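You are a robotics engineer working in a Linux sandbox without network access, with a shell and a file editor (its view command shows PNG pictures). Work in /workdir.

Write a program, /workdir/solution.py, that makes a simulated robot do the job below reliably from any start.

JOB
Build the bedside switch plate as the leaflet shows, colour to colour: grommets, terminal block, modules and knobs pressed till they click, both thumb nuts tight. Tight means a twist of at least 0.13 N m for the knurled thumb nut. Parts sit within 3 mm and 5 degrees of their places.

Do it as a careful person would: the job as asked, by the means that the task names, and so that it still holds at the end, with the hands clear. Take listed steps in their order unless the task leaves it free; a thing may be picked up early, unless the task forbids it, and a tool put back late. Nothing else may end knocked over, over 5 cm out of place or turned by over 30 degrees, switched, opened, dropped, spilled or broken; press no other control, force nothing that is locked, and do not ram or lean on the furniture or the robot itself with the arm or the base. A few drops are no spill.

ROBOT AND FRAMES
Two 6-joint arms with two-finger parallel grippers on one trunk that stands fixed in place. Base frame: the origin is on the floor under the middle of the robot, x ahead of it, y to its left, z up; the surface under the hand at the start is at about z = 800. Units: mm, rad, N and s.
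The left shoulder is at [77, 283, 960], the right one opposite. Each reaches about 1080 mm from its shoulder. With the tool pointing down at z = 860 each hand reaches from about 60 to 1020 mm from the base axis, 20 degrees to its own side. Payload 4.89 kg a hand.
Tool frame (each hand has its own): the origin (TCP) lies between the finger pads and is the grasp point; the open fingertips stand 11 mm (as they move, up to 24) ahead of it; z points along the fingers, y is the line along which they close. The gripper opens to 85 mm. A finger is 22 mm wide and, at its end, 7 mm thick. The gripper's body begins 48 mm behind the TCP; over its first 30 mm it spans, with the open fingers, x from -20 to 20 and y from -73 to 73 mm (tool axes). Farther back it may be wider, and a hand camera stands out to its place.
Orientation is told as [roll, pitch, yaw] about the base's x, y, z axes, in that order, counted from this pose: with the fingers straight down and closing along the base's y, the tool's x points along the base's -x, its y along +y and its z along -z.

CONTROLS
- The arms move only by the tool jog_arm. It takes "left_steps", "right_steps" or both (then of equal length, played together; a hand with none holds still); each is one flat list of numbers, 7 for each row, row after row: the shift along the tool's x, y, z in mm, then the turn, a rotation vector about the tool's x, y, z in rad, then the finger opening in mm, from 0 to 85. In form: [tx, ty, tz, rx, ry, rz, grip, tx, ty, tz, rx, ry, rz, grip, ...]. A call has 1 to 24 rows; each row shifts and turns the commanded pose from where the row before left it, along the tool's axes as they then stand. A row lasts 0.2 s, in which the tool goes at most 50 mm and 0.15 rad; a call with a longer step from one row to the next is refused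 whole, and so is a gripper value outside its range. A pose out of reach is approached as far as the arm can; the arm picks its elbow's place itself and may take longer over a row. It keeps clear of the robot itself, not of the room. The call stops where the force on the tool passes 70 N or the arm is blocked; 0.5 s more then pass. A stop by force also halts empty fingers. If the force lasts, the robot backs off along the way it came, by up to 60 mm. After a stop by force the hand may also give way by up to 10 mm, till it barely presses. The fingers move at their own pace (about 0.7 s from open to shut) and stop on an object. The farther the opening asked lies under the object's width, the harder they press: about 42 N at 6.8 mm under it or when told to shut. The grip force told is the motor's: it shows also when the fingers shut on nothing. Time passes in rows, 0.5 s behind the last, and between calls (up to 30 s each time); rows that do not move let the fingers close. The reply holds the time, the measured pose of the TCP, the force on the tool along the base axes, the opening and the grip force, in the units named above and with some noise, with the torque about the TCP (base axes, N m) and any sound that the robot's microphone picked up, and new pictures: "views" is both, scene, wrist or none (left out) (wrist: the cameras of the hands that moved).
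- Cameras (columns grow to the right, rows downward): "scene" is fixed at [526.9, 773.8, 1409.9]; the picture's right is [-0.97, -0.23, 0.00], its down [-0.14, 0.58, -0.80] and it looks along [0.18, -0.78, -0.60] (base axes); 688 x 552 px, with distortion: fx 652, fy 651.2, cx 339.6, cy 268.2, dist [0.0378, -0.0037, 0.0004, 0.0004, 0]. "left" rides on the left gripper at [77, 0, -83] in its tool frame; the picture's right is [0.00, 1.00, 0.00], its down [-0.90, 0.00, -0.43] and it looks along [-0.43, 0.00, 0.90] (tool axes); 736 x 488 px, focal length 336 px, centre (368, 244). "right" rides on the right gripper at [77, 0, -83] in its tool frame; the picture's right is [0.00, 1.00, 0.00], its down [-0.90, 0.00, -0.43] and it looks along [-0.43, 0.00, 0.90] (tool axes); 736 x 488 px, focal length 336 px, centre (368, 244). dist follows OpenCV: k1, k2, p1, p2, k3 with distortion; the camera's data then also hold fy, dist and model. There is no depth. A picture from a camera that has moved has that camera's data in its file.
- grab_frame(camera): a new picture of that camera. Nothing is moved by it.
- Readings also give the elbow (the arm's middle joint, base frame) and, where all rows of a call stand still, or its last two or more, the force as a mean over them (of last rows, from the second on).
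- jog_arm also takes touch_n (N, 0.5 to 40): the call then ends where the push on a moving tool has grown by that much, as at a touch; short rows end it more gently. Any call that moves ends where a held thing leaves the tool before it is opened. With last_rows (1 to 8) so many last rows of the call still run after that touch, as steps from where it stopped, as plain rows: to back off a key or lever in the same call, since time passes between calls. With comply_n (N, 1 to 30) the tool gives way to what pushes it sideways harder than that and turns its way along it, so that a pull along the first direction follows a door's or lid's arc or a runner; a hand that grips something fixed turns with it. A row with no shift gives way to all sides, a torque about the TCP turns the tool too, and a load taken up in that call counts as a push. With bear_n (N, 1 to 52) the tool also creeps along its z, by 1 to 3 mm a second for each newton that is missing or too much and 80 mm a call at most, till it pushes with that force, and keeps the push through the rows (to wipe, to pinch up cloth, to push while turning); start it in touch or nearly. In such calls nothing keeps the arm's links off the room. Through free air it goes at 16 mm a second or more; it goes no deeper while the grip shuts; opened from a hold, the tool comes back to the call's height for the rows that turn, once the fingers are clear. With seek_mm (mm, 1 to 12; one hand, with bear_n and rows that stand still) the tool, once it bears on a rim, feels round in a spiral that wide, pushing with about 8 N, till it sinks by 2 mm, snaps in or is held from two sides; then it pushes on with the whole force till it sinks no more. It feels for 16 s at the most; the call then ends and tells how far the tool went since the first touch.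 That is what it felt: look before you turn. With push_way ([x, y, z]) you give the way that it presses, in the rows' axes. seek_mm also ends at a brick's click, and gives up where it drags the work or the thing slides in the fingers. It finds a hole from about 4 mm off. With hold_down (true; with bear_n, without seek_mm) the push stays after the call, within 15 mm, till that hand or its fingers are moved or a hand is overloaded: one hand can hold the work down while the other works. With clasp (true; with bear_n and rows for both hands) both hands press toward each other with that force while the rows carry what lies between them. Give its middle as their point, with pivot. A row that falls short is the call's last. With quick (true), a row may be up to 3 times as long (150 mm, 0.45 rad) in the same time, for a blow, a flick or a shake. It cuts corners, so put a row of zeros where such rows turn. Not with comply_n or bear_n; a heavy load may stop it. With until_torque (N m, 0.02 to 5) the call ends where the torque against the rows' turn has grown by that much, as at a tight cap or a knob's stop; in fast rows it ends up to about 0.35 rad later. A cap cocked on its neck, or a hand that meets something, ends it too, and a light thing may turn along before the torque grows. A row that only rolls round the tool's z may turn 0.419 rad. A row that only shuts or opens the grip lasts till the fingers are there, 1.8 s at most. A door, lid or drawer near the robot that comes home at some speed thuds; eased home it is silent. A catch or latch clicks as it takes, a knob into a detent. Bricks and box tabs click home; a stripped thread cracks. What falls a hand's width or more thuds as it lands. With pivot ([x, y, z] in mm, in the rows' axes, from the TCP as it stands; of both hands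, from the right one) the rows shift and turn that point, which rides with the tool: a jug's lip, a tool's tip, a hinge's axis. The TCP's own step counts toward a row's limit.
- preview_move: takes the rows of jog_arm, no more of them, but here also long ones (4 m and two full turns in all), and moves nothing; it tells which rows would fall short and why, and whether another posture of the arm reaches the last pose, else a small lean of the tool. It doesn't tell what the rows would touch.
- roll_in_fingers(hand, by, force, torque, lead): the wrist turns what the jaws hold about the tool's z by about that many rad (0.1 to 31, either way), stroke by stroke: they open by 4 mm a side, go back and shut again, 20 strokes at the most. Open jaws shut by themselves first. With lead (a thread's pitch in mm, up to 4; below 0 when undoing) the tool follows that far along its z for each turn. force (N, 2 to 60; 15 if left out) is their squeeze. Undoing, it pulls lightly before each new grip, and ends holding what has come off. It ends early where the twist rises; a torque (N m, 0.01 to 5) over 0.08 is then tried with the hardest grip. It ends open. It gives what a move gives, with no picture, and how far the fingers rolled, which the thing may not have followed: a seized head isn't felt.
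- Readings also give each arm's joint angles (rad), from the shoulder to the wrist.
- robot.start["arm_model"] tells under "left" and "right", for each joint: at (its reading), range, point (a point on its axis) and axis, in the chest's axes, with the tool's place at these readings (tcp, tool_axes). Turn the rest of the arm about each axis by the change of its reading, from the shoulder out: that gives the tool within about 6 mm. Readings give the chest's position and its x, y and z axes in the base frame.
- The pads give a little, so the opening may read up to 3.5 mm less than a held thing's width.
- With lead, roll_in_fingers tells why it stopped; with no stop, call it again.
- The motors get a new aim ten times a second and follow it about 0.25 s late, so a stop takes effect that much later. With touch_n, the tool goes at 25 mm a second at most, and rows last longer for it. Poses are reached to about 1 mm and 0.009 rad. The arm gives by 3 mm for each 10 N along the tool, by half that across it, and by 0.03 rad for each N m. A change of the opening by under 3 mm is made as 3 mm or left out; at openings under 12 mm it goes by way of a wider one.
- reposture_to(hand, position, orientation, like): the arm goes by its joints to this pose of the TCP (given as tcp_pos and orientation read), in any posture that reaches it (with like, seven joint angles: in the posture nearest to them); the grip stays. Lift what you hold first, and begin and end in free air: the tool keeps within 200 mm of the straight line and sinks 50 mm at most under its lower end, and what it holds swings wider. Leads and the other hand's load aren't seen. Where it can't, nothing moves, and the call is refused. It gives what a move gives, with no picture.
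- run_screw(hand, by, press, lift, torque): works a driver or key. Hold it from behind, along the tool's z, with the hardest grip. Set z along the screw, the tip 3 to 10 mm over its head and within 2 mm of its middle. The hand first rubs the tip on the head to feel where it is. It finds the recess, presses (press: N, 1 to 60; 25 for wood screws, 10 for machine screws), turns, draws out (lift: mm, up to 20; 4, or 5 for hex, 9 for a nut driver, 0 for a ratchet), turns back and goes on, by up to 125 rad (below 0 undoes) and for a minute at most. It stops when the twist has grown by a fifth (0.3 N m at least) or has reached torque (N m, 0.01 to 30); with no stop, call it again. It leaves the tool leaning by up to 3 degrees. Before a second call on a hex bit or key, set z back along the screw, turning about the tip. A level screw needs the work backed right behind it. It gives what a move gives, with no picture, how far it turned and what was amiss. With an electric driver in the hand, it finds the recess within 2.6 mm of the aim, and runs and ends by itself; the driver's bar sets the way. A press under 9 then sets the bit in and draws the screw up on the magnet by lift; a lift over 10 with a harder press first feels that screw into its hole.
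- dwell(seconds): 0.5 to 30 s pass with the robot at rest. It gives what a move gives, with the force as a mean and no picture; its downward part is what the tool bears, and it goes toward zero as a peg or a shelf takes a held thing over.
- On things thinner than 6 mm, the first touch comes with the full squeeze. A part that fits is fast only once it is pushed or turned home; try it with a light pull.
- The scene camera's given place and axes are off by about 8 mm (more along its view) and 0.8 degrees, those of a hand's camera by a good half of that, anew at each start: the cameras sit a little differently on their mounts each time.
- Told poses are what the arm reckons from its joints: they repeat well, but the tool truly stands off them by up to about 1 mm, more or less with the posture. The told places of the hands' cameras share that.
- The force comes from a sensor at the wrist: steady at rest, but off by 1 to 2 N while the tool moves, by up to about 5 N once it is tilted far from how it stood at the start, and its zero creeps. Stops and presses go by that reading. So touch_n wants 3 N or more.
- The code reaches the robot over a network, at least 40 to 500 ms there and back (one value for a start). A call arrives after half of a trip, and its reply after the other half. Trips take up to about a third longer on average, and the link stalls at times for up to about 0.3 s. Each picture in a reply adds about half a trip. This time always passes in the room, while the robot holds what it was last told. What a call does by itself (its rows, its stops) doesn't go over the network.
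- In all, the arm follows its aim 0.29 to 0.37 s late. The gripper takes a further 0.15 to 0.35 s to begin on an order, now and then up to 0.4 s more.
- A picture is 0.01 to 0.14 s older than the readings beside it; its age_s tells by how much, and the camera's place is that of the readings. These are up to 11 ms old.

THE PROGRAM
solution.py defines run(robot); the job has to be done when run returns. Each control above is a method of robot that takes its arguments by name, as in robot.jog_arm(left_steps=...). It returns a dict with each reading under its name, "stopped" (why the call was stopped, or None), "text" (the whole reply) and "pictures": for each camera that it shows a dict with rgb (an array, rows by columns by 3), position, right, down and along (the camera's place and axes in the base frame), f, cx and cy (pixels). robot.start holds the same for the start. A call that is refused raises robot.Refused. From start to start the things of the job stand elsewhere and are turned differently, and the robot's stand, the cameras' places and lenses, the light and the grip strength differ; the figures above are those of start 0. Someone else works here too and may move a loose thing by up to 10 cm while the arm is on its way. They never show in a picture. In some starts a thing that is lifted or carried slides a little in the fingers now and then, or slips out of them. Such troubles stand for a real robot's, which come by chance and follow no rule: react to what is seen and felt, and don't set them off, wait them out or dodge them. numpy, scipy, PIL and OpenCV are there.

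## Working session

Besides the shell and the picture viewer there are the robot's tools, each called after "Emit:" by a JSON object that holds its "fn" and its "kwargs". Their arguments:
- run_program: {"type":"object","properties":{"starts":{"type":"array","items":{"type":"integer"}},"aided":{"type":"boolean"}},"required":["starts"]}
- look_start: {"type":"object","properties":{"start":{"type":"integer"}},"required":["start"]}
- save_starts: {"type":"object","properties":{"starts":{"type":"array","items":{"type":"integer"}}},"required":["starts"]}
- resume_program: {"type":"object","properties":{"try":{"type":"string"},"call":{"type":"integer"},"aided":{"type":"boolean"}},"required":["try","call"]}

Start 0 reads:
time: 0.0
left_tcp_pos: [532.8, 344.3, 1140.2]
left_orientation: [0.0, 0.0, 0.002]
left_wrist_force: [0.0, 0.0, 0.0]
left_torque: [0.0, 0.0, 0.0]
left_gripper_width: 85.1
left_grasp_force: 0.1
left_joint angles: [-0.126, -0.077, 0.0, 1.651, 1.574, 1.571, -0.124]
left_elbow: [29.0, 409.0, 1384.0]
right_tcp_pos: [657.4, -269.4, 1060.1]
right_orientation: [0.001, 0.002, 0.0]
right_wrist_force: [0.0, 0.0, 0.0]
right_torque: [0.0, 0.0, 0.0]
right_gripper_width: 85.1
right_grasp_force: 0.0
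right_joint angles: [0.028, 0.276, 0.0, 1.466, 1.74, 1.569, 0.026]
right_elbow: [175.1, -410.0, 1369.0]
chest position: [-0.1, 0.2, 959.9]
chest axes: [[1.0, -0.0002, 0.0], [0.0002, 1.0, 0.0], [0.0, 0.0, 1.0]]
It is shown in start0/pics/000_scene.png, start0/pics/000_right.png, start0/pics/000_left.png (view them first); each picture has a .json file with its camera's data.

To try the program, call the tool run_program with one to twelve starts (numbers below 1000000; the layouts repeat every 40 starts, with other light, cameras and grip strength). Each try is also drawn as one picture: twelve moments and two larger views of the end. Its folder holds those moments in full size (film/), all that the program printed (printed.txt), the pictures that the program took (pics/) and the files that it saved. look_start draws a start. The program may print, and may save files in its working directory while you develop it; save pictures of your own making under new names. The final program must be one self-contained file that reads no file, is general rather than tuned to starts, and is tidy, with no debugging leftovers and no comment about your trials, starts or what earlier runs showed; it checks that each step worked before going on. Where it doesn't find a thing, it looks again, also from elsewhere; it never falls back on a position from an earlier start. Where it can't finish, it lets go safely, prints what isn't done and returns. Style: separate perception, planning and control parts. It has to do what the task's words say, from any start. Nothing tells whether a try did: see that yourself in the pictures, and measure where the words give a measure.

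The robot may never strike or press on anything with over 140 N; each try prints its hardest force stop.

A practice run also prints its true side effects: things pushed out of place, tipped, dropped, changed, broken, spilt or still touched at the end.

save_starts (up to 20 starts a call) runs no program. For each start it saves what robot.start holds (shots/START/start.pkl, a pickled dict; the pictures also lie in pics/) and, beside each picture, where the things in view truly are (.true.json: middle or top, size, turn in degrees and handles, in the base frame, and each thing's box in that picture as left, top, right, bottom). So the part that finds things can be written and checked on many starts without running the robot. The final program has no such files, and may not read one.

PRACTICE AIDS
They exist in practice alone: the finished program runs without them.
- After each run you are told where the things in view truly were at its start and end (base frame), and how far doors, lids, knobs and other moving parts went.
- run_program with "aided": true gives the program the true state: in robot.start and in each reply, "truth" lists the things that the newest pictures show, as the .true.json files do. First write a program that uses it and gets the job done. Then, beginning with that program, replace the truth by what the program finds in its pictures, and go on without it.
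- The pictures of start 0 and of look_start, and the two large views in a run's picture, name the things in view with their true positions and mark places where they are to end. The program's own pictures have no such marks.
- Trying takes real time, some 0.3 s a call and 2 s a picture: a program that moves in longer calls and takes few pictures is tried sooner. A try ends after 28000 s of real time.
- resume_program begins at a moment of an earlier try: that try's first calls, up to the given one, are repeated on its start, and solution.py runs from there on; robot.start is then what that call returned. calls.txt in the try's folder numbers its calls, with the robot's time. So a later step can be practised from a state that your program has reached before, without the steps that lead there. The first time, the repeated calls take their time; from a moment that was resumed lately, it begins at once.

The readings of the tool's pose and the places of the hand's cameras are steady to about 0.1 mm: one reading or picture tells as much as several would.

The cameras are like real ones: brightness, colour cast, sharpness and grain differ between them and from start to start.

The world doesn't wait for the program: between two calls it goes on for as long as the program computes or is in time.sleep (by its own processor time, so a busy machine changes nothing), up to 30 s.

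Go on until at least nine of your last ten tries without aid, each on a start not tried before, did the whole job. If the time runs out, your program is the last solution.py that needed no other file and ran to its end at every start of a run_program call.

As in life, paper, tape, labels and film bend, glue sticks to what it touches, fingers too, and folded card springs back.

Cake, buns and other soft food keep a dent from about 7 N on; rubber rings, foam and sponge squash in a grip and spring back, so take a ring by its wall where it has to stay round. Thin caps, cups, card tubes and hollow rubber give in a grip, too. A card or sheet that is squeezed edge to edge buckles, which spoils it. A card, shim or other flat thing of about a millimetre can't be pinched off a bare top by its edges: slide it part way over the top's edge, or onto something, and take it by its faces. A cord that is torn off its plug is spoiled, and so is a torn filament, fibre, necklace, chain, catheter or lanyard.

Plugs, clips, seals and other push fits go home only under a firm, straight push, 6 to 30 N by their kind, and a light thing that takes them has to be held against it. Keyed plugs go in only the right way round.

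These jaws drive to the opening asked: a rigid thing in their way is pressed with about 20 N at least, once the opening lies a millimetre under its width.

```bash
cd /workdir; ls -laR . | head -50; cat start0/pics/*.json; nproc; free -g; python3 -c "import numpy, scipy, cv2, PIL; print(numpy.__version__, scipy.__version__, cv2.__version__, PIL.__version__)"
```

```text
.:
total 16
drwxr-xr-x  4 agent agent 4096 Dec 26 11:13 .
drwxr-xr-x 22 root  root  4096 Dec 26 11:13 ..
drwxr-xr-x  2 agent agent 4096 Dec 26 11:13 pics
drwxr-xr-x  3 agent agent 4096 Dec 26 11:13 start0

./pics:
total 8
drwxr-xr-x 2 agent agent 4096 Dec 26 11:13 .
drwxr-xr-x 4 agent agent 4096 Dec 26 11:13 ..

./start0:
total 12
drwxr-xr-x 3 agent agent 4096 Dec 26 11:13 .
drwxr-xr-x 4 agent agent 4096 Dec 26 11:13 ..
drwxr-xr-x 2 agent agent 4096 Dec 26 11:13 pics

./start0/pics:
total 1420
drwxr-xr-x 2 agent agent   4096 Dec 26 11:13 .
drwxr-xr-x 3 agent agent   4096 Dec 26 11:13 ..
-rw-r--r-- 1 agent agent    190 Jan  1  1970 000_left.json
-rw-r--r-- 1 agent agent 391840 Jan  1  1970 000_left.png
-rw-r--r-- 1 agent agent    194 Jan  1  1970 000_right.json
-rw-r--r-- 1 agent agent 507154 Jan  1  1970 000_right.png
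-rw-r--r-- 1 agent agent    275 Jan  1  1970 000_scene.json
-rw-r--r-- 1 agent agent 531071 Jan  1  1970 000_scene.png
{"position": [455.7, 344.3, 1223.8], "right": [-0.002, 1.0, -0.0], "down": [0.9027, 0.0018, 0.4303], "along": [0.4303, 0.0008, -0.9027], "f": 336.0, "cx": 368.0, "cy": 244.0, "age_s": 0.038}{"position": [580.1, -269.0, 1143.1], "right": [-0.0018, 1.0, 0.0013], "down": [0.9031, 0.0011, 0.4293], "along": [0.4293, 0.0019, -0.9031], "f": 336.0, "cx": 368.0, "cy": 244.0, "age_s": 0.032}{"position": [526.9, 773.8, 1409.9], "right": [-0.9743, -0.2253, 0.0], "down": [-0.1352, 0.5847, -0.7999], "along": [0.1802, -0.7793, -0.6001], "f": 652.0, "cx": 339.6, "cy": 268.2, "fy": 651.2, "dist": [0.0378, -0.0037, 0.0004, 0.0004, 0], "model": "radial", "age_s": 0.032}2
               total        used        free      shared  buff/cache   available
Mem:               3           0           3           0           0           3
Swap:              0           0           0
2.3.5 1.16.1 4.12.0 12.3.0
```

View /workdir/start0/pics/000_scene.png

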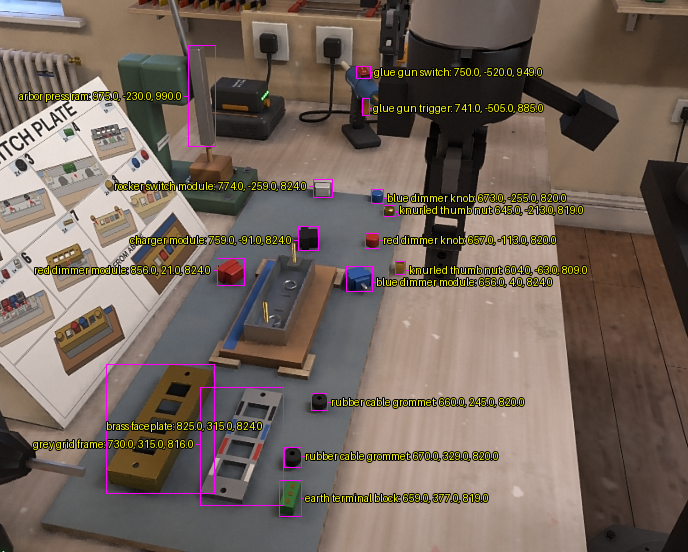

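View /workdir/start0/pics/000_right.png

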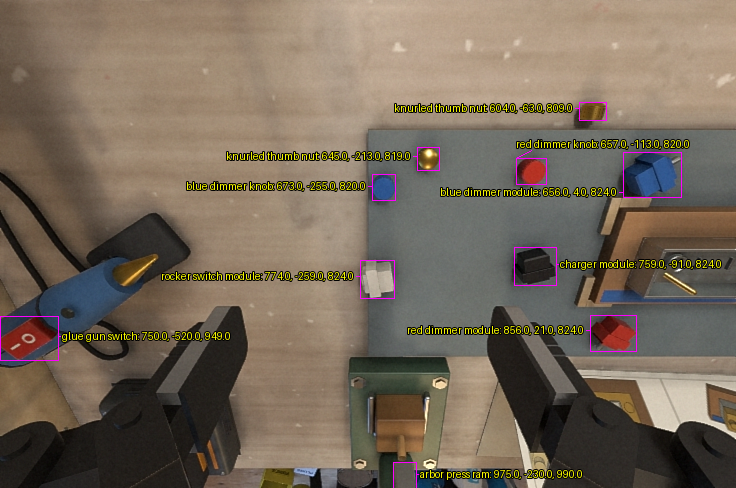

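View /workdir/start0/pics/000_left.png

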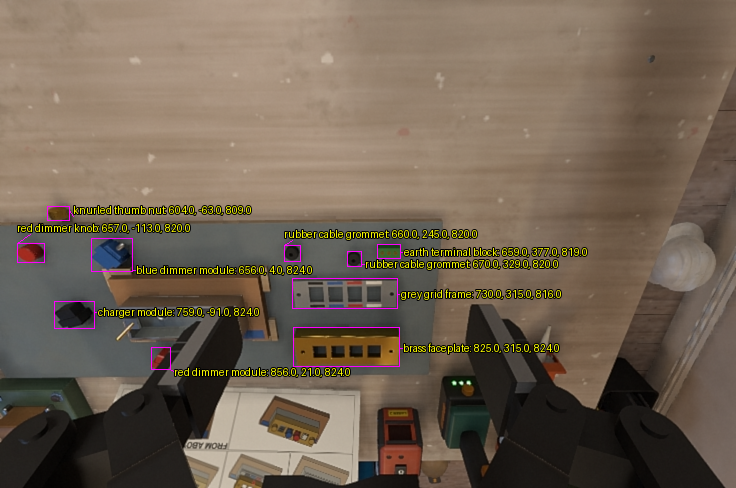

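Emit:
{"fn": "save_starts", "kwargs": {"starts": [0,1,2,3,4,5,6,7,8,9,10,11,12,13,14,15,16,17,18,19]}}

```text
shots/0: start.pkl, pics/000_scene.true.json, pics/000_right.true.json, pics/000_left.true.json
shots/1: start.pkl, pics/000_scene.true.json, pics/000_right.true.json, pics/000_left.true.json
shots/2: start.pkl, pics/000_scene.true.json, pics/000_right.true.json, pics/000_left.true.json
shots/3: start.pkl, pics/000_scene.true.json, pics/000_right.true.json, pics/000_left.true.json
shots/4: start.pkl, pics/000_scene.true.json, pics/000_right.true.json, pics/000_left.true.json
shots/5: start.pkl, pics/000_scene.true.json, pics/000_right.true.json, pics/000_left.true.json
shots/6: start.pkl, pics/000_scene.true.json, pics/000_right.true.json, pics/000_left.true.json
shots/7: start.pkl, pics/000_scene.true.json, pics/000_right.true.json, pics/000_left.true.json
shots/8: start.pkl, pics/000_scene.true.json, pics/000_right.true.json, pics/000_left.true.json
shots/9: start.pkl, pics/000_scene.true.json, pics/000_right.true.json, pics/000_left.true.json
shots/10: start.pkl, pics/000_scene.true.json, pics/000_right.true.json, pics/000_left.true.json
shots/11: start.pkl, pics/000_scene.true.json, pics/000_right.true.json, pics/000_left.true.json
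shots/12: start.pkl, pics/000_scene.true.json, pics/000_right.true.json, pics/000_left.true.json
shots/13: start.pkl, pics/000_scene.true.json, pics/000_right.true.json, pics/000_left.true.json
shots/14: start.pkl, pics/000_scene.true.json, pics/000_right.true.json, pics/000_left.true.json
shots/15: start.pkl, pics/000_scene.true.json, pics/000_right.true.json, pics/000_left.true.json
shots/16: start.pkl, pics/000_scene.true.json, pics/000_right.true.json, pics/000_left.true.json
shots/17: start.pkl, pics/000_scene.true.json, pics/000_right.true.json, pics/000_left.true.json
shots/18: start.pkl, pics/000_scene.true.json, pics/000_right.true.json, pics/000_left.true.json
shots/19: start.pkl, pics/000_scene.true.json, pics/000_right.true.json, pics/000_left.true.json
```

Emit:
{"fn": "look_start", "kwargs": {"start": 1}}

```text
time: 0.0
left_tcp_pos: [640.4, 254.3, 1071.6]
left_orientation: [0.0, 0.0, 0.0]
left_wrist_force: [0.0, 0.0, 0.0]
left_torque: [0.0, 0.0, 0.0]
left_gripper_width: 85.2
left_grasp_force: 0.2
left_joint angles: [0.054, 0.241, 0.0, 1.482, 1.723, 1.571, 0.054]
left_elbow: [160.7, 407.1, 1372.9]
right_tcp_pos: [528.2, -186.5, 1118.5]
right_orientation: [0.002, 0.0, 0.0]
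right_wrist_force: [0.0, 0.0, 0.0]
right_torque: [0.0, 0.0, 0.0]
right_gripper_width: 85.2
right_grasp_force: 0.1
right_joint angles: [0.202, 0.033, 0.0, 1.599, 1.632, 1.569, 0.202]
right_elbow: [72.8, -410.0, 1384.7]
chest position: [-0.2, 0.1, 960.0]
chest axes: [[1.0, -0.0002, 0.0], [0.0002, 1.0, 0.0], [0.0, 0.0, 1.0]]
pictures: runs/002_start1/pics/000_scene.png, runs/002_start1/pics/000_right.png, runs/002_start1/pics/000_left.png
```

```bash
cd /workdir; ls -R shots/0 runs; cat shots/0/pics/000_scene.true.json; python3 -c "
import pickle
s=pickle.load(open('shots/0/start.pkl','rb'))
for k,v in s.items():
    if k=='pictures':
        for c,p in v.items(): print(c,{a:(b.shape if a=='rgb' else b) for a,b in p.items()})
    else: print(k,v)
"
```

```text
runs:
002_start1

runs/002_start1:
pics

runs/002_start1/pics:
000_left.json
000_left.png
000_right.json
000_right.png
000_scene.json
000_scene.png

shots/0:
pics
start.pkl

shots/0/pics:
000_left.json
000_left.png
000_left.true.json
000_right.json
000_right.png
000_right.true.json
000_scene.json
000_scene.png
000_scene.true.json
{"time_s": 0.0, "things": [{"name": "grey grid frame", "centre": [730.0, 315.0, 816.0], "size": [150.0, 46.0, 8.0], "yaw": -90.0, "tilt": 0, "foot_top_z": [812.0, 820.0], "box": [200, 387, 283, 505]}, {"name": "brass faceplate", "centre": [825.0, 315.0, 824.0], "size": [160.0, 56.0, 24.0], "yaw": -90.0, "tilt": 0, "foot_top_z": [812.0, 836.0], "box": [106, 364, 214, 493]}, {"name": "rubber cable grommet", "centre": [660.0, 245.0, 820.0], "size": [19.0, 19.0, 16.0], "yaw": -90.0, "tilt": 0, "foot_top_z": [812.0, 828.0], "box": [311, 393, 327, 410]}, {"name": "rubber cable grommet", "centre": [670.0, 329.0, 820.0], "size": [19.0, 19.0, 16.0], "yaw": -89.0, "tilt": 0, "foot_top_z": [812.0, 828.0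], "box": [284, 447, 301, 467]}, {"name": "earth terminal block", "centre": [659.0, 377.0, 819.0], "size": [30.0, 14.0, 15.0], "yaw": -91.0, "tilt": 0, "foot_top_z": [812.0, 827.0], "box": [279, 480, 301, 516]}, {"name": "rocker switch module", "centre": [774.0, -259.0, 824.0], "size": [24.0, 34.0, 32.0], "yaw": 103.0, "tilt": 90, "foot_top_z": [812.0, 836.0], "box": [313, 179, 332, 197]}, {"name": "red dimmer module", "centre": [856.0, 21.0, 824.0], "size": [24.0, 34.0, 44.0], "yaw": 155.0, "tilt": 90, "foot_top_z": [812.0, 836.0], "box": [217, 258, 244, 285]}, {"name": "blue dimmer module", "centre": [656.0, 4.0, 824.0], "size": [24.0, 34.0, 44.0], "yaw": -54.0, "tilt": 90, "foot_top_z": [812.0, 836.0], "box": [346, 266, 372, 291]}, {"name": "charger module", "centre": [759.0, -91.0, 824.0], "size": [24.0, 34.0, 32.0], "yaw": -164.0, "tilt": 90, "foot_top_z": [812.0, 836.0], "box": [298, 226, 318, 250]}, {"name": "knurled thumb nut", "centre": [604.0, -63.0, 809.0], "size": [19.0, 19.0, 14.0], "yaw": 90.0, "tilt": 90, "foot_top_z": [798.0, 820.0], "box": [395, 261, 405, 274]}, {"name": "red dimmer knob", "centre": [657.0, -113.0, 820.0], "size": [22.0, 22.0, 16.0], "yaw": 7.0, "tilt": 0, "foot_top_z": [812.0, 828.0], "box": [365, 233, 379, 248]}, {"name": "knurled thumb nut", "centre": [645.0, -213.0, 819.0], "size": [19.0, 19.0, 14.0], "yaw": -135.0, "tilt": 0, "foot_top_z": [812.0, 826.0], "box": [383, 205, 395, 216]}, {"name": "blue dimmer knob", "centre": [673.0, -255.0, 820.0], "size": [22.0, 22.0, 16.0], "yaw": -131.0, "tilt": 0, "foot_top_z": [812.0, 828.0], "box": [371, 189, 383, 203]}, {"name": "glue gun switch", "centre": [750.0, -520.0, 949.0], "handles": [[754.0, -528.0, 955.0]], "moves": "turns", "axis": [0.87, 0.5, 0.0], "pivot": [750.0, -520.0, 946.0], "now":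 -8.0, "shut_open": [-8.0, 8.0], "box": [356, 66, 370, 78]}, {"name": "glue gun trigger", "centre": [741.0, -505.0, 885.0], "handles": [[737.0, -499.0, 885.0]], "moves": "slides", "axis": [0.5, -0.87, 0.0], "now": -0.0, "shut_open": [0.0, 12.0], "box": [362, 98, 369, 115]}, {"name": "arbor press ram", "centre": [975.0, -230.0, 990.0], "moves": "slides", "axis": [0.0, 0.0, -1.0], "now": -0.0, "shut_open": [0.0, 40.0], "box": [188, 45, 215, 146]}]}stopped None
text time: 0.0
left_tcp_pos: [532.8, 344.3, 1140.2]
left_orientation: [0.0, 0.0, 0.002]
left_wrist_force: [0.0, 0.0, 0.0]
left_torque: [0.0, 0.0, 0.0]
left_gripper_width: 85.1
left_grasp_force: 0.1
left_joint angles: [-0.126, -0.077, 0.0, 1.651, 1.574, 1.571, -0.124]
left_elbow: [29.0, 409.0, 1384.0]
right_tcp_pos: [657.4, -269.4, 1060.1]
right_orientation: [0.001, 0.002, 0.0]
right_wrist_force: [0.0, 0.0, 0.0]
right_torque: [0.0, 0.0, 0.0]
right_gripper_width: 85.1
right_grasp_force: 0.0
right_joint angles: [0.028, 0.276, 0.0, 1.466, 1.74, 1.569, 0.026]
right_elbow: [175.1, -410.0, 1369.0]
chest position: [-0.1, 0.2, 959.9]
chest axes: [[1.0, -0.0002, 0.0], [0.0002, 1.0, 0.0], [0.0, 0.0, 1.0]]
time 0.0
left_tcp_pos [532.8, 344.3, 1140.2]
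left_orientation [0.0, 0.0, 0.002]
left_wrist_force [0.0, 0.0, 0.0]
left_torque [0.0, 0.0, 0.0]
left_gripper_width 85.1
left_grasp_force 0.1
left_joint angles [-0.126, -0.077, 0.0, 1.651, 1.574, 1.571, -0.124]
left_elbow [29.0, 409.0, 1384.0]
right_tcp_pos [657.4, -269.4, 1060.1]
right_orientation [0.001, 0.002, 0.0]
right_wrist_force [0.0, 0.0, 0.0]
right_torque [0.0, 0.0, 0.0]
right_gripper_width 85.1
right_grasp_force 0.0
right_joint angles [0.028, 0.276, 0.0, 1.466, 1.74, 1.569, 0.026]
right_elbow [175.1, -410.0, 1369.0]
chest position [-0.1, 0.2, 959.9]
chest axes [[1.0, -0.0002, 0.0], [0.0002, 1.0, 0.0], [0.0, 0.0, 1.0]]
scene {'position': array([ 526.9,  773.8, 1409.9]), 'right': array([-0.9743, -0.2253,  0.    ]), 'down': array([-0.1352,  0.5847, -0.7999]), 'along': array([ 0.1802, -0.7793, -0.6001]), 'f': 652.0, 'cx': 339.6, 'cy': 268.2, 'fy': 651.2, 'dist': array([ 0.0378, -0.0037,  0.0004,  0.0004,  0.    ]), 'model': 'radial', 'age_s': 0.032, 'rgb': (552, 688, 3)}
right {'position': array([ 580.1, -269. , 1143.1]), 'right': array([-0.0018,  1.    ,  0.0013]), 'down': array([0.9031, 0.0011, 0.4293]), 'along': array([ 0.4293,  0.0019, -0.9031]), 'f': 336.0, 'cx': 368.0, 'cy': 244.0, 'age_s': 0.032, 'rgb': (488, 736, 3)}
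left {'position': array([ 455.7,  344.3, 1223.8]), 'right': array([-0.002,  1.   , -0.   ]), 'down': array([0.9027, 0.0018, 0.4303]), 'along': array([ 4.303e-01,  8.000e-04, -9.027e-01]), 'f': 336.0, 'cx': 368.0, 'cy': 244.0, 'age_s': 0.038, 'rgb': (488, 736, 3)}
arm_model {'left': {'at': [-0.12479, -0.07645, 0.0, 1.65073, 1.57429, 1.5708, -0.12374], 'range': [[-2.96706, 2.96706], [-1.65806, 1.95477], [0.0, 0.0], [0.03491, 2.86234], [-1.15192, 4.76475], [-2.96706, 2.96706], [-3.05433, 3.05433]], 'point': [[60.0, 420.0, 0.0], [77.2, 283.1, 0.0], [77.2, 283.1, 0.0], [28.7, 409.0, 423.8], [417.6, 457.8, 422.4], [433.4, 331.8, 422.4], [532.6, 344.3, 322.4]], 'axis': [[0.0, 0.0, -1.0], [-0.1245, 0.9922, 0.0], [0.0, 0.0, 0.0], [-0.1245, 0.9922, 0.0], [0.1245, -0.9922, 0.0], [0.9922, 0.1245, -0.0001], [0.0001, 0.0, 1.0]], 'slides': [False, False, False, False, False, False, False], 'tcp': [532.6, 344.3, 180.3], 'tool_axes': [[-1.0, -0.0012, 0.0001], [-0.0012, 1.0, 0.0], [-0.0001, 0.0, -1.0]]}, 'right': {'at': [0.02758, 0.27524, 0.0, 1.4666, 1.74079, 1.56975, 0.02688], 'range': [[-2.96706, 2.96706], [-1.65806, 1.95477], [0.0, 0.0], [0.03491, 2.86234], [-1.15192, 4.76475], [-2.96706, 2.96706], [-3.05433, 3.05433]], 'point': [[60.0, -420.0, 0.0], [56.2, -282.1, 0.0], [56.2, -282.1, 0.0], [175.3, -409.8, 409.0], [561.4, -399.2, 342.3], [557.9, -272.2, 342.3], [657.7, -269.4, 242.2]], 'axis': [[0.0, 0.0, 1.0], [-0.0276, 0.9996, 0.0], [0.0, 0.0, 0.0], [-0.0276, 0.9996, 0.0], [0.0276, -0.9996, 0.0], [-0.9996, -0.0276, 0.0011], [-0.0012, 0.001, -1.0]], 'slides': [False, False, False, False, False, False, False], 'tcp': [657.6, -269.2, 100.1], 'tool_axes': [[-1.0, -0.0007, 0.0012], [-0.0007, 1.0, 0.001], [-0.0012, 0.001, -1.0]]}}
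```

View /workdir/runs/002_start1/pics/000_scene.png

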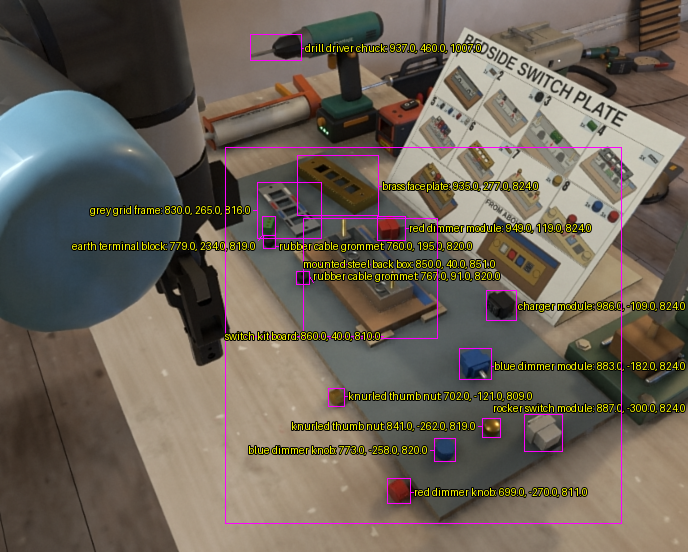

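Emit:
{"fn": "save_starts", "kwargs": {"starts": [20,21,22,23,24,25,26,27,28,29,30,31,32,33,34,35,36,37,38,39]}}

```text
shots/20: start.pkl, pics/000_scene.true.json, pics/000_right.true.json, pics/000_left.true.json
shots/21: start.pkl, pics/000_scene.true.json, pics/000_right.true.json, pics/000_left.true.json
shots/22: start.pkl, pics/000_scene.true.json, pics/000_right.true.json, pics/000_left.true.json
shots/23: start.pkl, pics/000_scene.true.json, pics/000_right.true.json, pics/000_left.true.json
shots/24: start.pkl, pics/000_scene.true.json, pics/000_right.true.json, pics/000_left.true.json
shots/25: start.pkl, pics/000_scene.true.json, pics/000_right.true.json, pics/000_left.true.json
shots/26: start.pkl, pics/000_scene.true.json, pics/000_right.true.json, pics/000_left.true.json
shots/27: start.pkl, pics/000_scene.true.json, pics/000_right.true.json, pics/000_left.true.json
shots/28: start.pkl, pics/000_scene.true.json, pics/000_right.true.json, pics/000_left.true.json
shots/29: start.pkl, pics/000_scene.true.json, pics/000_right.true.json, pics/000_left.true.json
shots/30: start.pkl, pics/000_scene.true.json, pics/000_right.true.json, pics/000_left.true.json
shots/31: start.pkl, pics/000_scene.true.json, pics/000_right.true.json, pics/000_left.true.json
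shots/32: start.pkl, pics/000_scene.true.json, pics/000_right.true.json, pics/000_left.true.json
shots/33: start.pkl, pics/000_scene.true.json, pics/000_right.true.json, pics/000_left.true.json
shots/34: start.pkl, pics/000_scene.true.json, pics/000_right.true.json, pics/000_left.true.json
shots/35: start.pkl, pics/000_scene.true.json, pics/000_right.true.json, pics/000_left.true.json
shots/36: start.pkl, pics/000_scene.true.json, pics/000_right.true.json, pics/000_left.true.json
shots/37: start.pkl, pics/000_scene.true.json, pics/000_right.true.json, pics/000_left.true.json
shots/38: start.pkl, pics/000_scene.true.json, pics/000_right.true.json, pics/000_left.true.json
shots/39: start.pkl, pics/000_scene.true.json, pics/000_right.true.json, pics/000_left.true.json
```

```bash
cd /workdir; cat > tab.py <<'E'
import json,glob,pickle
for s in range(40):
    th={}
    for c in ['scene','left','right']:
        for t in json.load(open(f'shots/{s}/pics/000_{c}.true.json'))['things']:
            th[(t['name'],tuple(t.get('centre',t.get('top',[]))))]=t
    st=pickle.load(open(f'shots/{s}/start.pkl','rb'))
    print('==',s,st['left_tcp_pos'],st['right_tcp_pos'],st['pictures']['scene']['position'],st['chest position'])
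    for k in sorted(th):
        t=th[k]
        if s<3 or True:
            print('   ',t['name'],t.get('centre'),t.get('size'),t.get('yaw'),t.get('tilt'),t.get('foot_top_z'))
E
python3 tab.py > tab.txt; head -130 tab.txt
```

```text
== 0 [532.8, 344.3, 1140.2] [657.4, -269.4, 1060.1] [ 526.9  773.8 1409.9] [-0.1, 0.2, 959.9]
    arbor press ram [975.0, -230.0, 990.0] None None None None
    blue dimmer knob [673.0, -255.0, 820.0] [22.0, 22.0, 16.0] -131.0 0 [812.0, 828.0]
    blue dimmer module [656.0, 4.0, 824.0] [24.0, 34.0, 44.0] -54.0 90 [812.0, 836.0]
    brass faceplate [825.0, 315.0, 824.0] [160.0, 56.0, 24.0] -90.0 0 [812.0, 836.0]
    charger module [759.0, -91.0, 824.0] [24.0, 34.0, 32.0] -164.0 90 [812.0, 836.0]
    earth terminal block [659.0, 377.0, 819.0] [30.0, 14.0, 15.0] -91.0 0 [812.0, 827.0]
    glue gun switch [750.0, -520.0, 949.0] None None None None
    glue gun trigger [741.0, -505.0, 885.0] None None None None
    grey grid frame [730.0, 315.0, 816.0] [150.0, 46.0, 8.0] -90.0 0 [812.0, 820.0]
    knurled thumb nut [604.0, -63.0, 809.0] [19.0, 19.0, 14.0] 90.0 90 [798.0, 820.0]
    knurled thumb nut [645.0, -213.0, 819.0] [19.0, 19.0, 14.0] -135.0 0 [812.0, 826.0]
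    red dimmer knob [657.0, -113.0, 820.0] [22.0, 22.0, 16.0] 7.0 0 [812.0, 828.0]
    red dimmer module [856.0, 21.0, 824.0] [24.0, 34.0, 44.0] 155.0 90 [812.0, 836.0]
    rocker switch module [774.0, -259.0, 824.0] [24.0, 34.0, 32.0] 103.0 90 [812.0, 836.0]
    rubber cable grommet [660.0, 245.0, 820.0] [19.0, 19.0, 16.0] -90.0 0 [812.0, 828.0]
    rubber cable grommet [670.0, 329.0, 820.0] [19.0, 19.0, 16.0] -89.0 0 [812.0, 828.0]
== 1 [640.4, 254.3, 1071.6] [528.2, -186.5, 1118.5] [ 448.5 -575.4 1507.2] [-0.2, 0.1, 960.0]
    blue dimmer knob [773.0, -258.0, 820.0] [22.0, 22.0, 16.0] 105.0 0 [812.0, 828.0]
    blue dimmer module [883.0, -182.0, 824.0] [24.0, 34.0, 44.0] 82.0 90 [812.0, 836.0]
    brass faceplate [935.0, 277.0, 824.0] [160.0, 56.0, 24.0] -80.0 0 [812.0, 836.0]
    charger module [986.0, -109.0, 824.0] [24.0, 34.0, 32.0] -1.0 90 [812.0, 836.0]
    drill driver chuck [937.0, 460.0, 1007.0] None None None None
    earth terminal block [779.0, 234.0, 819.0] [30.0, 14.0, 15.0] -129.0 0 [812.0, 827.0]
    grey grid frame [830.0, 265.0, 816.0] [150.0, 46.0, 8.0] -90.0 0 [812.0, 820.0]
    knurled thumb nut [702.0, -121.0, 809.0] [19.0, 19.0, 14.0] -82.0 89 [798.0, 821.0]
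    knurled thumb nut [841.0, -262.0, 819.0] [19.0, 19.0, 14.0] -67.0 0 [812.0, 826.0]
    mounted steel back box [850.0, 40.0, 851.0] [210.0, 110.0, 79.0] -90.0 0 [812.0, 891.0]
    red dimmer knob [699.0, -270.0, 811.0] [22.0, 22.0, 16.0] 94.0 90 [798.0, 824.0]
    red dimmer module [949.0, 119.0, 824.0] [24.0, 34.0, 44.0] 165.0 90 [812.0, 836.0]
    rocker switch module [887.0, -300.0, 824.0] [24.0, 34.0, 32.0] -90.0 90 [812.0, 836.0]
    rubber cable grommet [760.0, 195.0, 820.0] [19.0, 19.0, 16.0] -90.0 0 [812.0, 828.0]
    rubber cable grommet [767.0, 91.0, 820.0] [19.0, 19.0, 16.0] -83.0 0 [812.0, 828.0]
    switch kit board [860.0, 40.0, 810.0] [720.0, 280.0, 20.0] -90.0 0 [800.0, 820.0]
== 2 [525.5, 195.2, 1056.9] [526.3, -194.1, 1137.3] [ 478.   676.2 1472.2] [-0.2, 0.0, 960.0]
    blue dimmer knob [637.0, -173.0, 820.0] [22.0, 22.0, 16.0] 29.0 0 [812.0, 828.0]
    blue dimmer module [584.0, -85.0, 824.0] [24.0, 34.0, 44.0] 140.0 90 [812.0, 836.0]
    brass faceplate [775.0, 265.0, 824.0] [160.0, 56.0, 24.0] -90.0 0 [812.0, 836.0]
    charger module [732.0, -114.0, 824.0] [24.0, 34.0, 32.0] -13.0 90 [812.0, 836.0]
    drill driver chuck [787.0, 460.0, 1007.0] None None None None
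    earth terminal block [628.0, 307.0, 819.0] [30.0, 14.0, 15.0] -113.0 0 [812.0, 827.0]
    grey grid frame [680.0, 265.0, 816.0] [150.0, 46.0, 8.0] -90.0 0 [812.0, 820.0]
    knurled thumb nut [594.0, -298.0, 819.0] [19.0, 19.0, 14.0] -59.0 0 [812.0, 826.0]
    knurled thumb nut [794.0, -302.0, 819.0] [19.0, 19.0, 14.0] 150.0 0 [812.0, 826.0]
    mounted steel back box [700.0, 40.0, 851.0] [210.0, 110.0, 79.0] -90.0 0 [812.0, 891.0]
    red dimmer knob [678.0, -228.0, 820.0] [22.0, 22.0, 16.0] -84.0 0 [812.0, 828.0]
    red dimmer module [837.0, -91.0, 824.0] [24.0, 34.0, 44.0] 178.0 90 [812.0, 836.0]
    rocker switch module [702.0, -330.0, 820.0] [24.0, 34.0, 32.0] -101.0 90 [800.0, 839.0]
    rubber cable grommet [610.0, 195.0, 820.0] [19.0, 19.0, 16.0] -90.0 0 [812.0, 828.0]
    rubber cable grommet [610.0, 245.0, 820.0] [19.0, 19.0, 16.0] -90.0 0 [812.0, 828.0]
    switch kit board [710.0, 40.0, 810.0] [720.0, 280.0, 20.0] -90.0 0 [800.0, 820.0]
== 3 [561.8, 277.6, 1148.8] [519.6, -210.4, 1066.0] [ 498.  -516.3 1646.6] [0.0, 0.1, 959.9]
    blue dimmer knob [585.0, -245.0, 808.0] [22.0, 22.0, 16.0] -23.0 0 [800.0, 816.0]
    blue dimmer module [832.0, -320.0, 824.0] [24.0, 34.0, 44.0] -100.0 90 [812.0, 836.0]
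    brass faceplate [828.0, 240.0, 824.0] [160.0, 56.0, 24.0] 92.0 0 [812.0, 836.0]
    charger module [852.0, -171.0, 824.0] [24.0, 34.0, 32.0] 57.0 90 [812.0, 836.0]
    drill driver chuck [837.0, 410.0, 1007.0] None None None None
    earth terminal block [660.0, 255.0, 819.0] [30.0, 14.0, 15.0] -90.0 0 [812.0, 827.0]
    grey grid frame [730.0, 215.0, 816.0] [150.0, 46.0, 8.0] -90.0 0 [812.0, 820.0]
    knurled thumb nut [647.0, -312.0, 819.0] [19.0, 19.0, 14.0] -107.0 0 [812.0, 826.0]
    knurled thumb nut [754.0, -260.0, 819.0] [19.0, 19.0, 14.0] 83.0 0 [812.0, 826.0]
    mounted steel back box [750.0, -10.0, 851.0] [210.0, 110.0, 79.0] -90.0 0 [812.0, 891.0]
    red dimmer knob [680.0, -235.0, 820.0] [22.0, 22.0, 16.0] -110.0 0 [812.0, 828.0]
    red dimmer module [849.0, 57.0, 824.0] [24.0, 34.0, 44.0] -118.0 90 [812.0, 836.0]
    rocker switch module [872.0, -266.0, 824.0] [24.0, 34.0, 32.0] -80.0 90 [812.0, 836.0]
    rubber cable grommet [656.0, 197.0, 820.0] [19.0, 19.0, 16.0] -103.0 0 [812.0, 828.0]
    rubber cable grommet [668.0, 80.0, 820.0] [19.0, 19.0, 16.0] -29.0 0 [812.0, 828.0]
    switch kit board [760.0, -10.0, 810.0] [720.0, 280.0, 20.0] -90.0 0 [800.0, 820.0]
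== 4 [552.4, 95.9, 1082.5] [566.8, -330.7, 1112.5] [ 560.   536.9 1447.9] [-0.0, -0.0, 960.1]
    blue dimmer knob [814.0, -440.0, 808.0] [22.0, 22.0, 16.0] -154.0 0 [800.0, 816.0]
    blue dimmer module [758.0, -210.0, 824.0] [24.0, 34.0, 44.0] 58.0 90 [812.0, 836.0]
    brass faceplate [891.0, 129.0, 824.0] [160.0, 56.0, 24.0] 9.0 0 [812.0, 836.0]
    charger module [921.0, -201.0, 824.0] [24.0, 34.0, 32.0] -139.0 90 [812.0, 836.0]
    earth terminal block [811.0, 207.0, 819.0] [30.0, 14.0, 15.0] 120.0 0 [812.0, 827.0]
    grey grid frame [949.0, -42.0, 816.0] [150.0, 46.0, 8.0] -87.0 0 [812.0, 820.0]
    knurled thumb nut [673.0, -252.0, 807.0] [19.0, 19.0, 14.0] -58.0 0 [800.0, 814.0]
    knurled thumb nut [917.0, -265.0, 819.0] [19.0, 19.0, 14.0] 122.0 0 [812.0, 826.0]
    mounted steel back box [850.0, -60.0, 851.0] [210.0, 110.0, 79.0] -90.0 0 [812.0, 891.0]
    red dimmer knob [818.0, -307.0, 820.0] [22.0, 22.0, 16.0] -179.0 0 [812.0, 828.0]
    red dimmer module [976.0, -215.0, 824.0] [24.0, 34.0, 44.0] 43.0 90 [812.0, 836.0]
    rocker switch module [863.0, -331.0, 824.0] [24.0, 34.0, 32.0] -52.0 90 [812.0, 836.0]
    rubber cable grommet [760.0, 40.0, 820.0] [19.0, 19.0, 16.0] 170.0 0 [812.0, 828.0]
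    rubber cable grommet [769.0, -16.0, 820.0] [19.0, 19.0, 16.0] -154.0 0 [812.0, 828.0]
    switch kit board [860.0, -60.0, 810.0] [720.0, 280.0, 20.0] -90.0 0 [800.0, 820.0]
== 5 [511.9, 228.8, 1116.1] [593.4, -341.3, 1148.5] [ 466.8 -716.  1496.2] [0.0, 0.2, 960.2]
    arbor press ram [975.0, -330.0, 990.0] None None None None
    blue dimmer knob [706.0, -356.0, 820.0] [22.0, 22.0, 16.0] 36.0 0 [812.0, 828.0]
    blue dimmer module [877.0, -223.0, 824.0] [24.0, 34.0, 44.0] -158.0 90 [812.0, 836.0]
    brass faceplate [823.0, 197.0, 824.0] [160.0, 56.0, 24.0] 67.0 0 [812.0, 836.0]
    charger module [871.0, -72.0, 824.0] [24.0, 34.0, 32.0] -138.0 90 [812.0, 836.0]
    earth terminal block [660.0, 255.0, 819.0] [30.0, 14.0, 15.0] -90.0 0 [812.0, 827.0]
    glue gun [736.0, -596.0, 873.0] [60.0, 165.0, 145.0] -150.0 0 [800.0, 945.0]
    glue gun switch [750.0, -620.0, 949.0] None None None None
    grey grid frame [730.0, 215.0, 816.0] [150.0, 46.0, 8.0] -90.0 0 [812.0, 820.0]
    knurled thumb nut [713.0, -304.0, 819.0] [19.0, 19.0, 14.0] -125.0 0 [812.0, 826.0]
    knurled thumb nut [807.0, -307.0, 819.0] [19.0, 19.0, 14.0] -15.0 0 [812.0, 826.0]
    red dimmer knob [588.0, -289.0, 808.0] [22.0, 22.0, 16.0] -133.0 0 [800.0, 816.0]
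    red dimmer module [851.0, -7.0, 824.0] [24.0, 34.0, 44.0] 76.0 90 [812.0, 836.0]
    rocker switch module [813.0, -382.0, 819.0] [24.0, 34.0, 32.0] -103.0 104 [799.0, 839.0]
    rubber cable grommet [655.0, 143.0, 820.0] [19.0, 19.0, 16.0] 97.0 0 [812.0, 828.0]
    rubber cable grommet [666.0, -38.0, 820.0] [19.0, 19.0, 16.0] 164.0 0 [812.0, 828.0]
== 6 [601.2, 315.8, 1134.6] [530.4, -181.6, 1138.3] [ 513.  -450.  1634.7] [0.1, -0.0, 960.2]
    blue dimmer knob [639.0, -96.0, 808.0] [22.0, 22.0, 16.0] 44.0 180 [800.0, 816.0]
    blue dimmer module [929.0, -157.0, 824.0] [24.0, 34.0, 44.0] -156.0 90 [812.0, 836.0]
    brass faceplate [894.0, 341.0, 824.0] [160.0, 56.0, 24.0] 87.0 0 [812.0, 836.0]
    charger module [909.0, -80.0, 824.0] [24.0, 34.0, 32.0] 140.0 90 [812.0, 836.0]
    drill driver chuck [887.0, 510.0, 1007.0] None None None None
    earth terminal block [736.0, 358.0, 819.0] [30.0, 14.0, 15.0] 93.0 0 [812.0, 827.0]
    grey grid frame [780.0, 315.0, 816.0] [150.0, 46.0, 8.0] -90.0 0 [812.0, 820.0]
    knurled thumb nut [783.0, -264.0, 819.0] [19.0, 19.0, 14.0] 52.0 0 [812.0, 826.0]
    knurled thumb nut [880.0, -233.0, 819.0] [19.0, 19.0, 14.0] -125.0 0 [812.0, 826.0]
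    mounted steel back box [800.0, 90.0, 851.0] [210.0, 110.0, 79.0] -90.0 0 [812.0, 891.0]
    red dimmer knob [771.0, -87.0, 820.0] [22.0, 22.0, 16.0] -79.0 0 [812.0, 828.0]
    red dimmer module [903.0, 40.0, 824.0] [24.0, 34.0, 44.0] 179.0 90 [812.0, 836.0]
    rocker switch module [935.0, -215.0, 824.0] [24.0, 34.0, 32.0] 153.0 90 [812.0, 836.0]
    rubber cable grommet [710.0, 245.0, 820.0] [19.0, 19.0, 16.0] -90.0 0 [812.0, 828.0]
    rubber cable grommet [726.0, 280.0, 820.0] [19.0, 19.0, 16.0] -172.0 0 [812.0, 828.0]
== 7 [525.6, 195.6, 1086.7] [570.0, -319.3, 1061.4] [ 566.1  666.  1405.5] [0.0, 0.1, 960.0]
    blue dimmer knob [671.0, -203.0, 820.0] [22.0, 22.0, 16.0] -30.0 0 [812.0, 828.0]
    blue dimmer module [936.0, -281.0, 824.0] [24.0, 34.0, 44.0] 157.0 90 [812.0, 836.0]
    brass faceplate [875.0, 215.0, 824.0] [160.0, 56.0, 24.0] -90.0 0 [812.0, 836.0]
    charger module [901.0, -9.0, 824.0] [24.0, 34.0, 32.0] 94.0 90 [812.0, 836.0]
    earth terminal block [710.0, 255.0, 819.0] [30.0, 14.0, 15.0] -90.0 0 [812.0, 827.0]
    glue gun [786.0, -596.0, 873.0] [60.0, 165.0, 145.0] -150.0 0 [800.0, 945.0]
    glue gun switch [800.0, -620.0, 949.0] None None None None
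    glue gun trigger [791.0, -605.0, 885.0] None None None None
    grey grid frame [787.0, 186.0, 816.0] [150.0, 46.0, 8.0] 99.0 0 [812.0, 820.0]
    knurled thumb nut [745.0, -217.0, 819.0] [19.0, 19.0, 14.0] 154.0 0 [812.0, 826.0]
    knurled thumb nut [903.0, -230.0, 819.0] [19.0, 19.0, 14.0] 93.0 0 [812.0, 826.0]
    red dimmer knob [718.0, -339.0, 820.0] [22.0, 22.0, 16.0] 21.0 0 [812.0, 828.0]
```

```bash
cd /workdir; python3 -c "
import cv2,numpy as np
for g in range(4):
    ims=[cv2.resize(cv2.imread(f'shots/{s}/pics/000_scene.png'),(516,414)) for s in range(g*12,min(40,g*12+12))]
    while len(ims)<12: ims.append(np.zeros_like(ims[0]))
    cv2.imwrite(f'pics/m{g}.png',np.vstack([np.hstack(ims[i*4:i*4+4]) for i in range(3)]))
"
```

```text
(no output)
```

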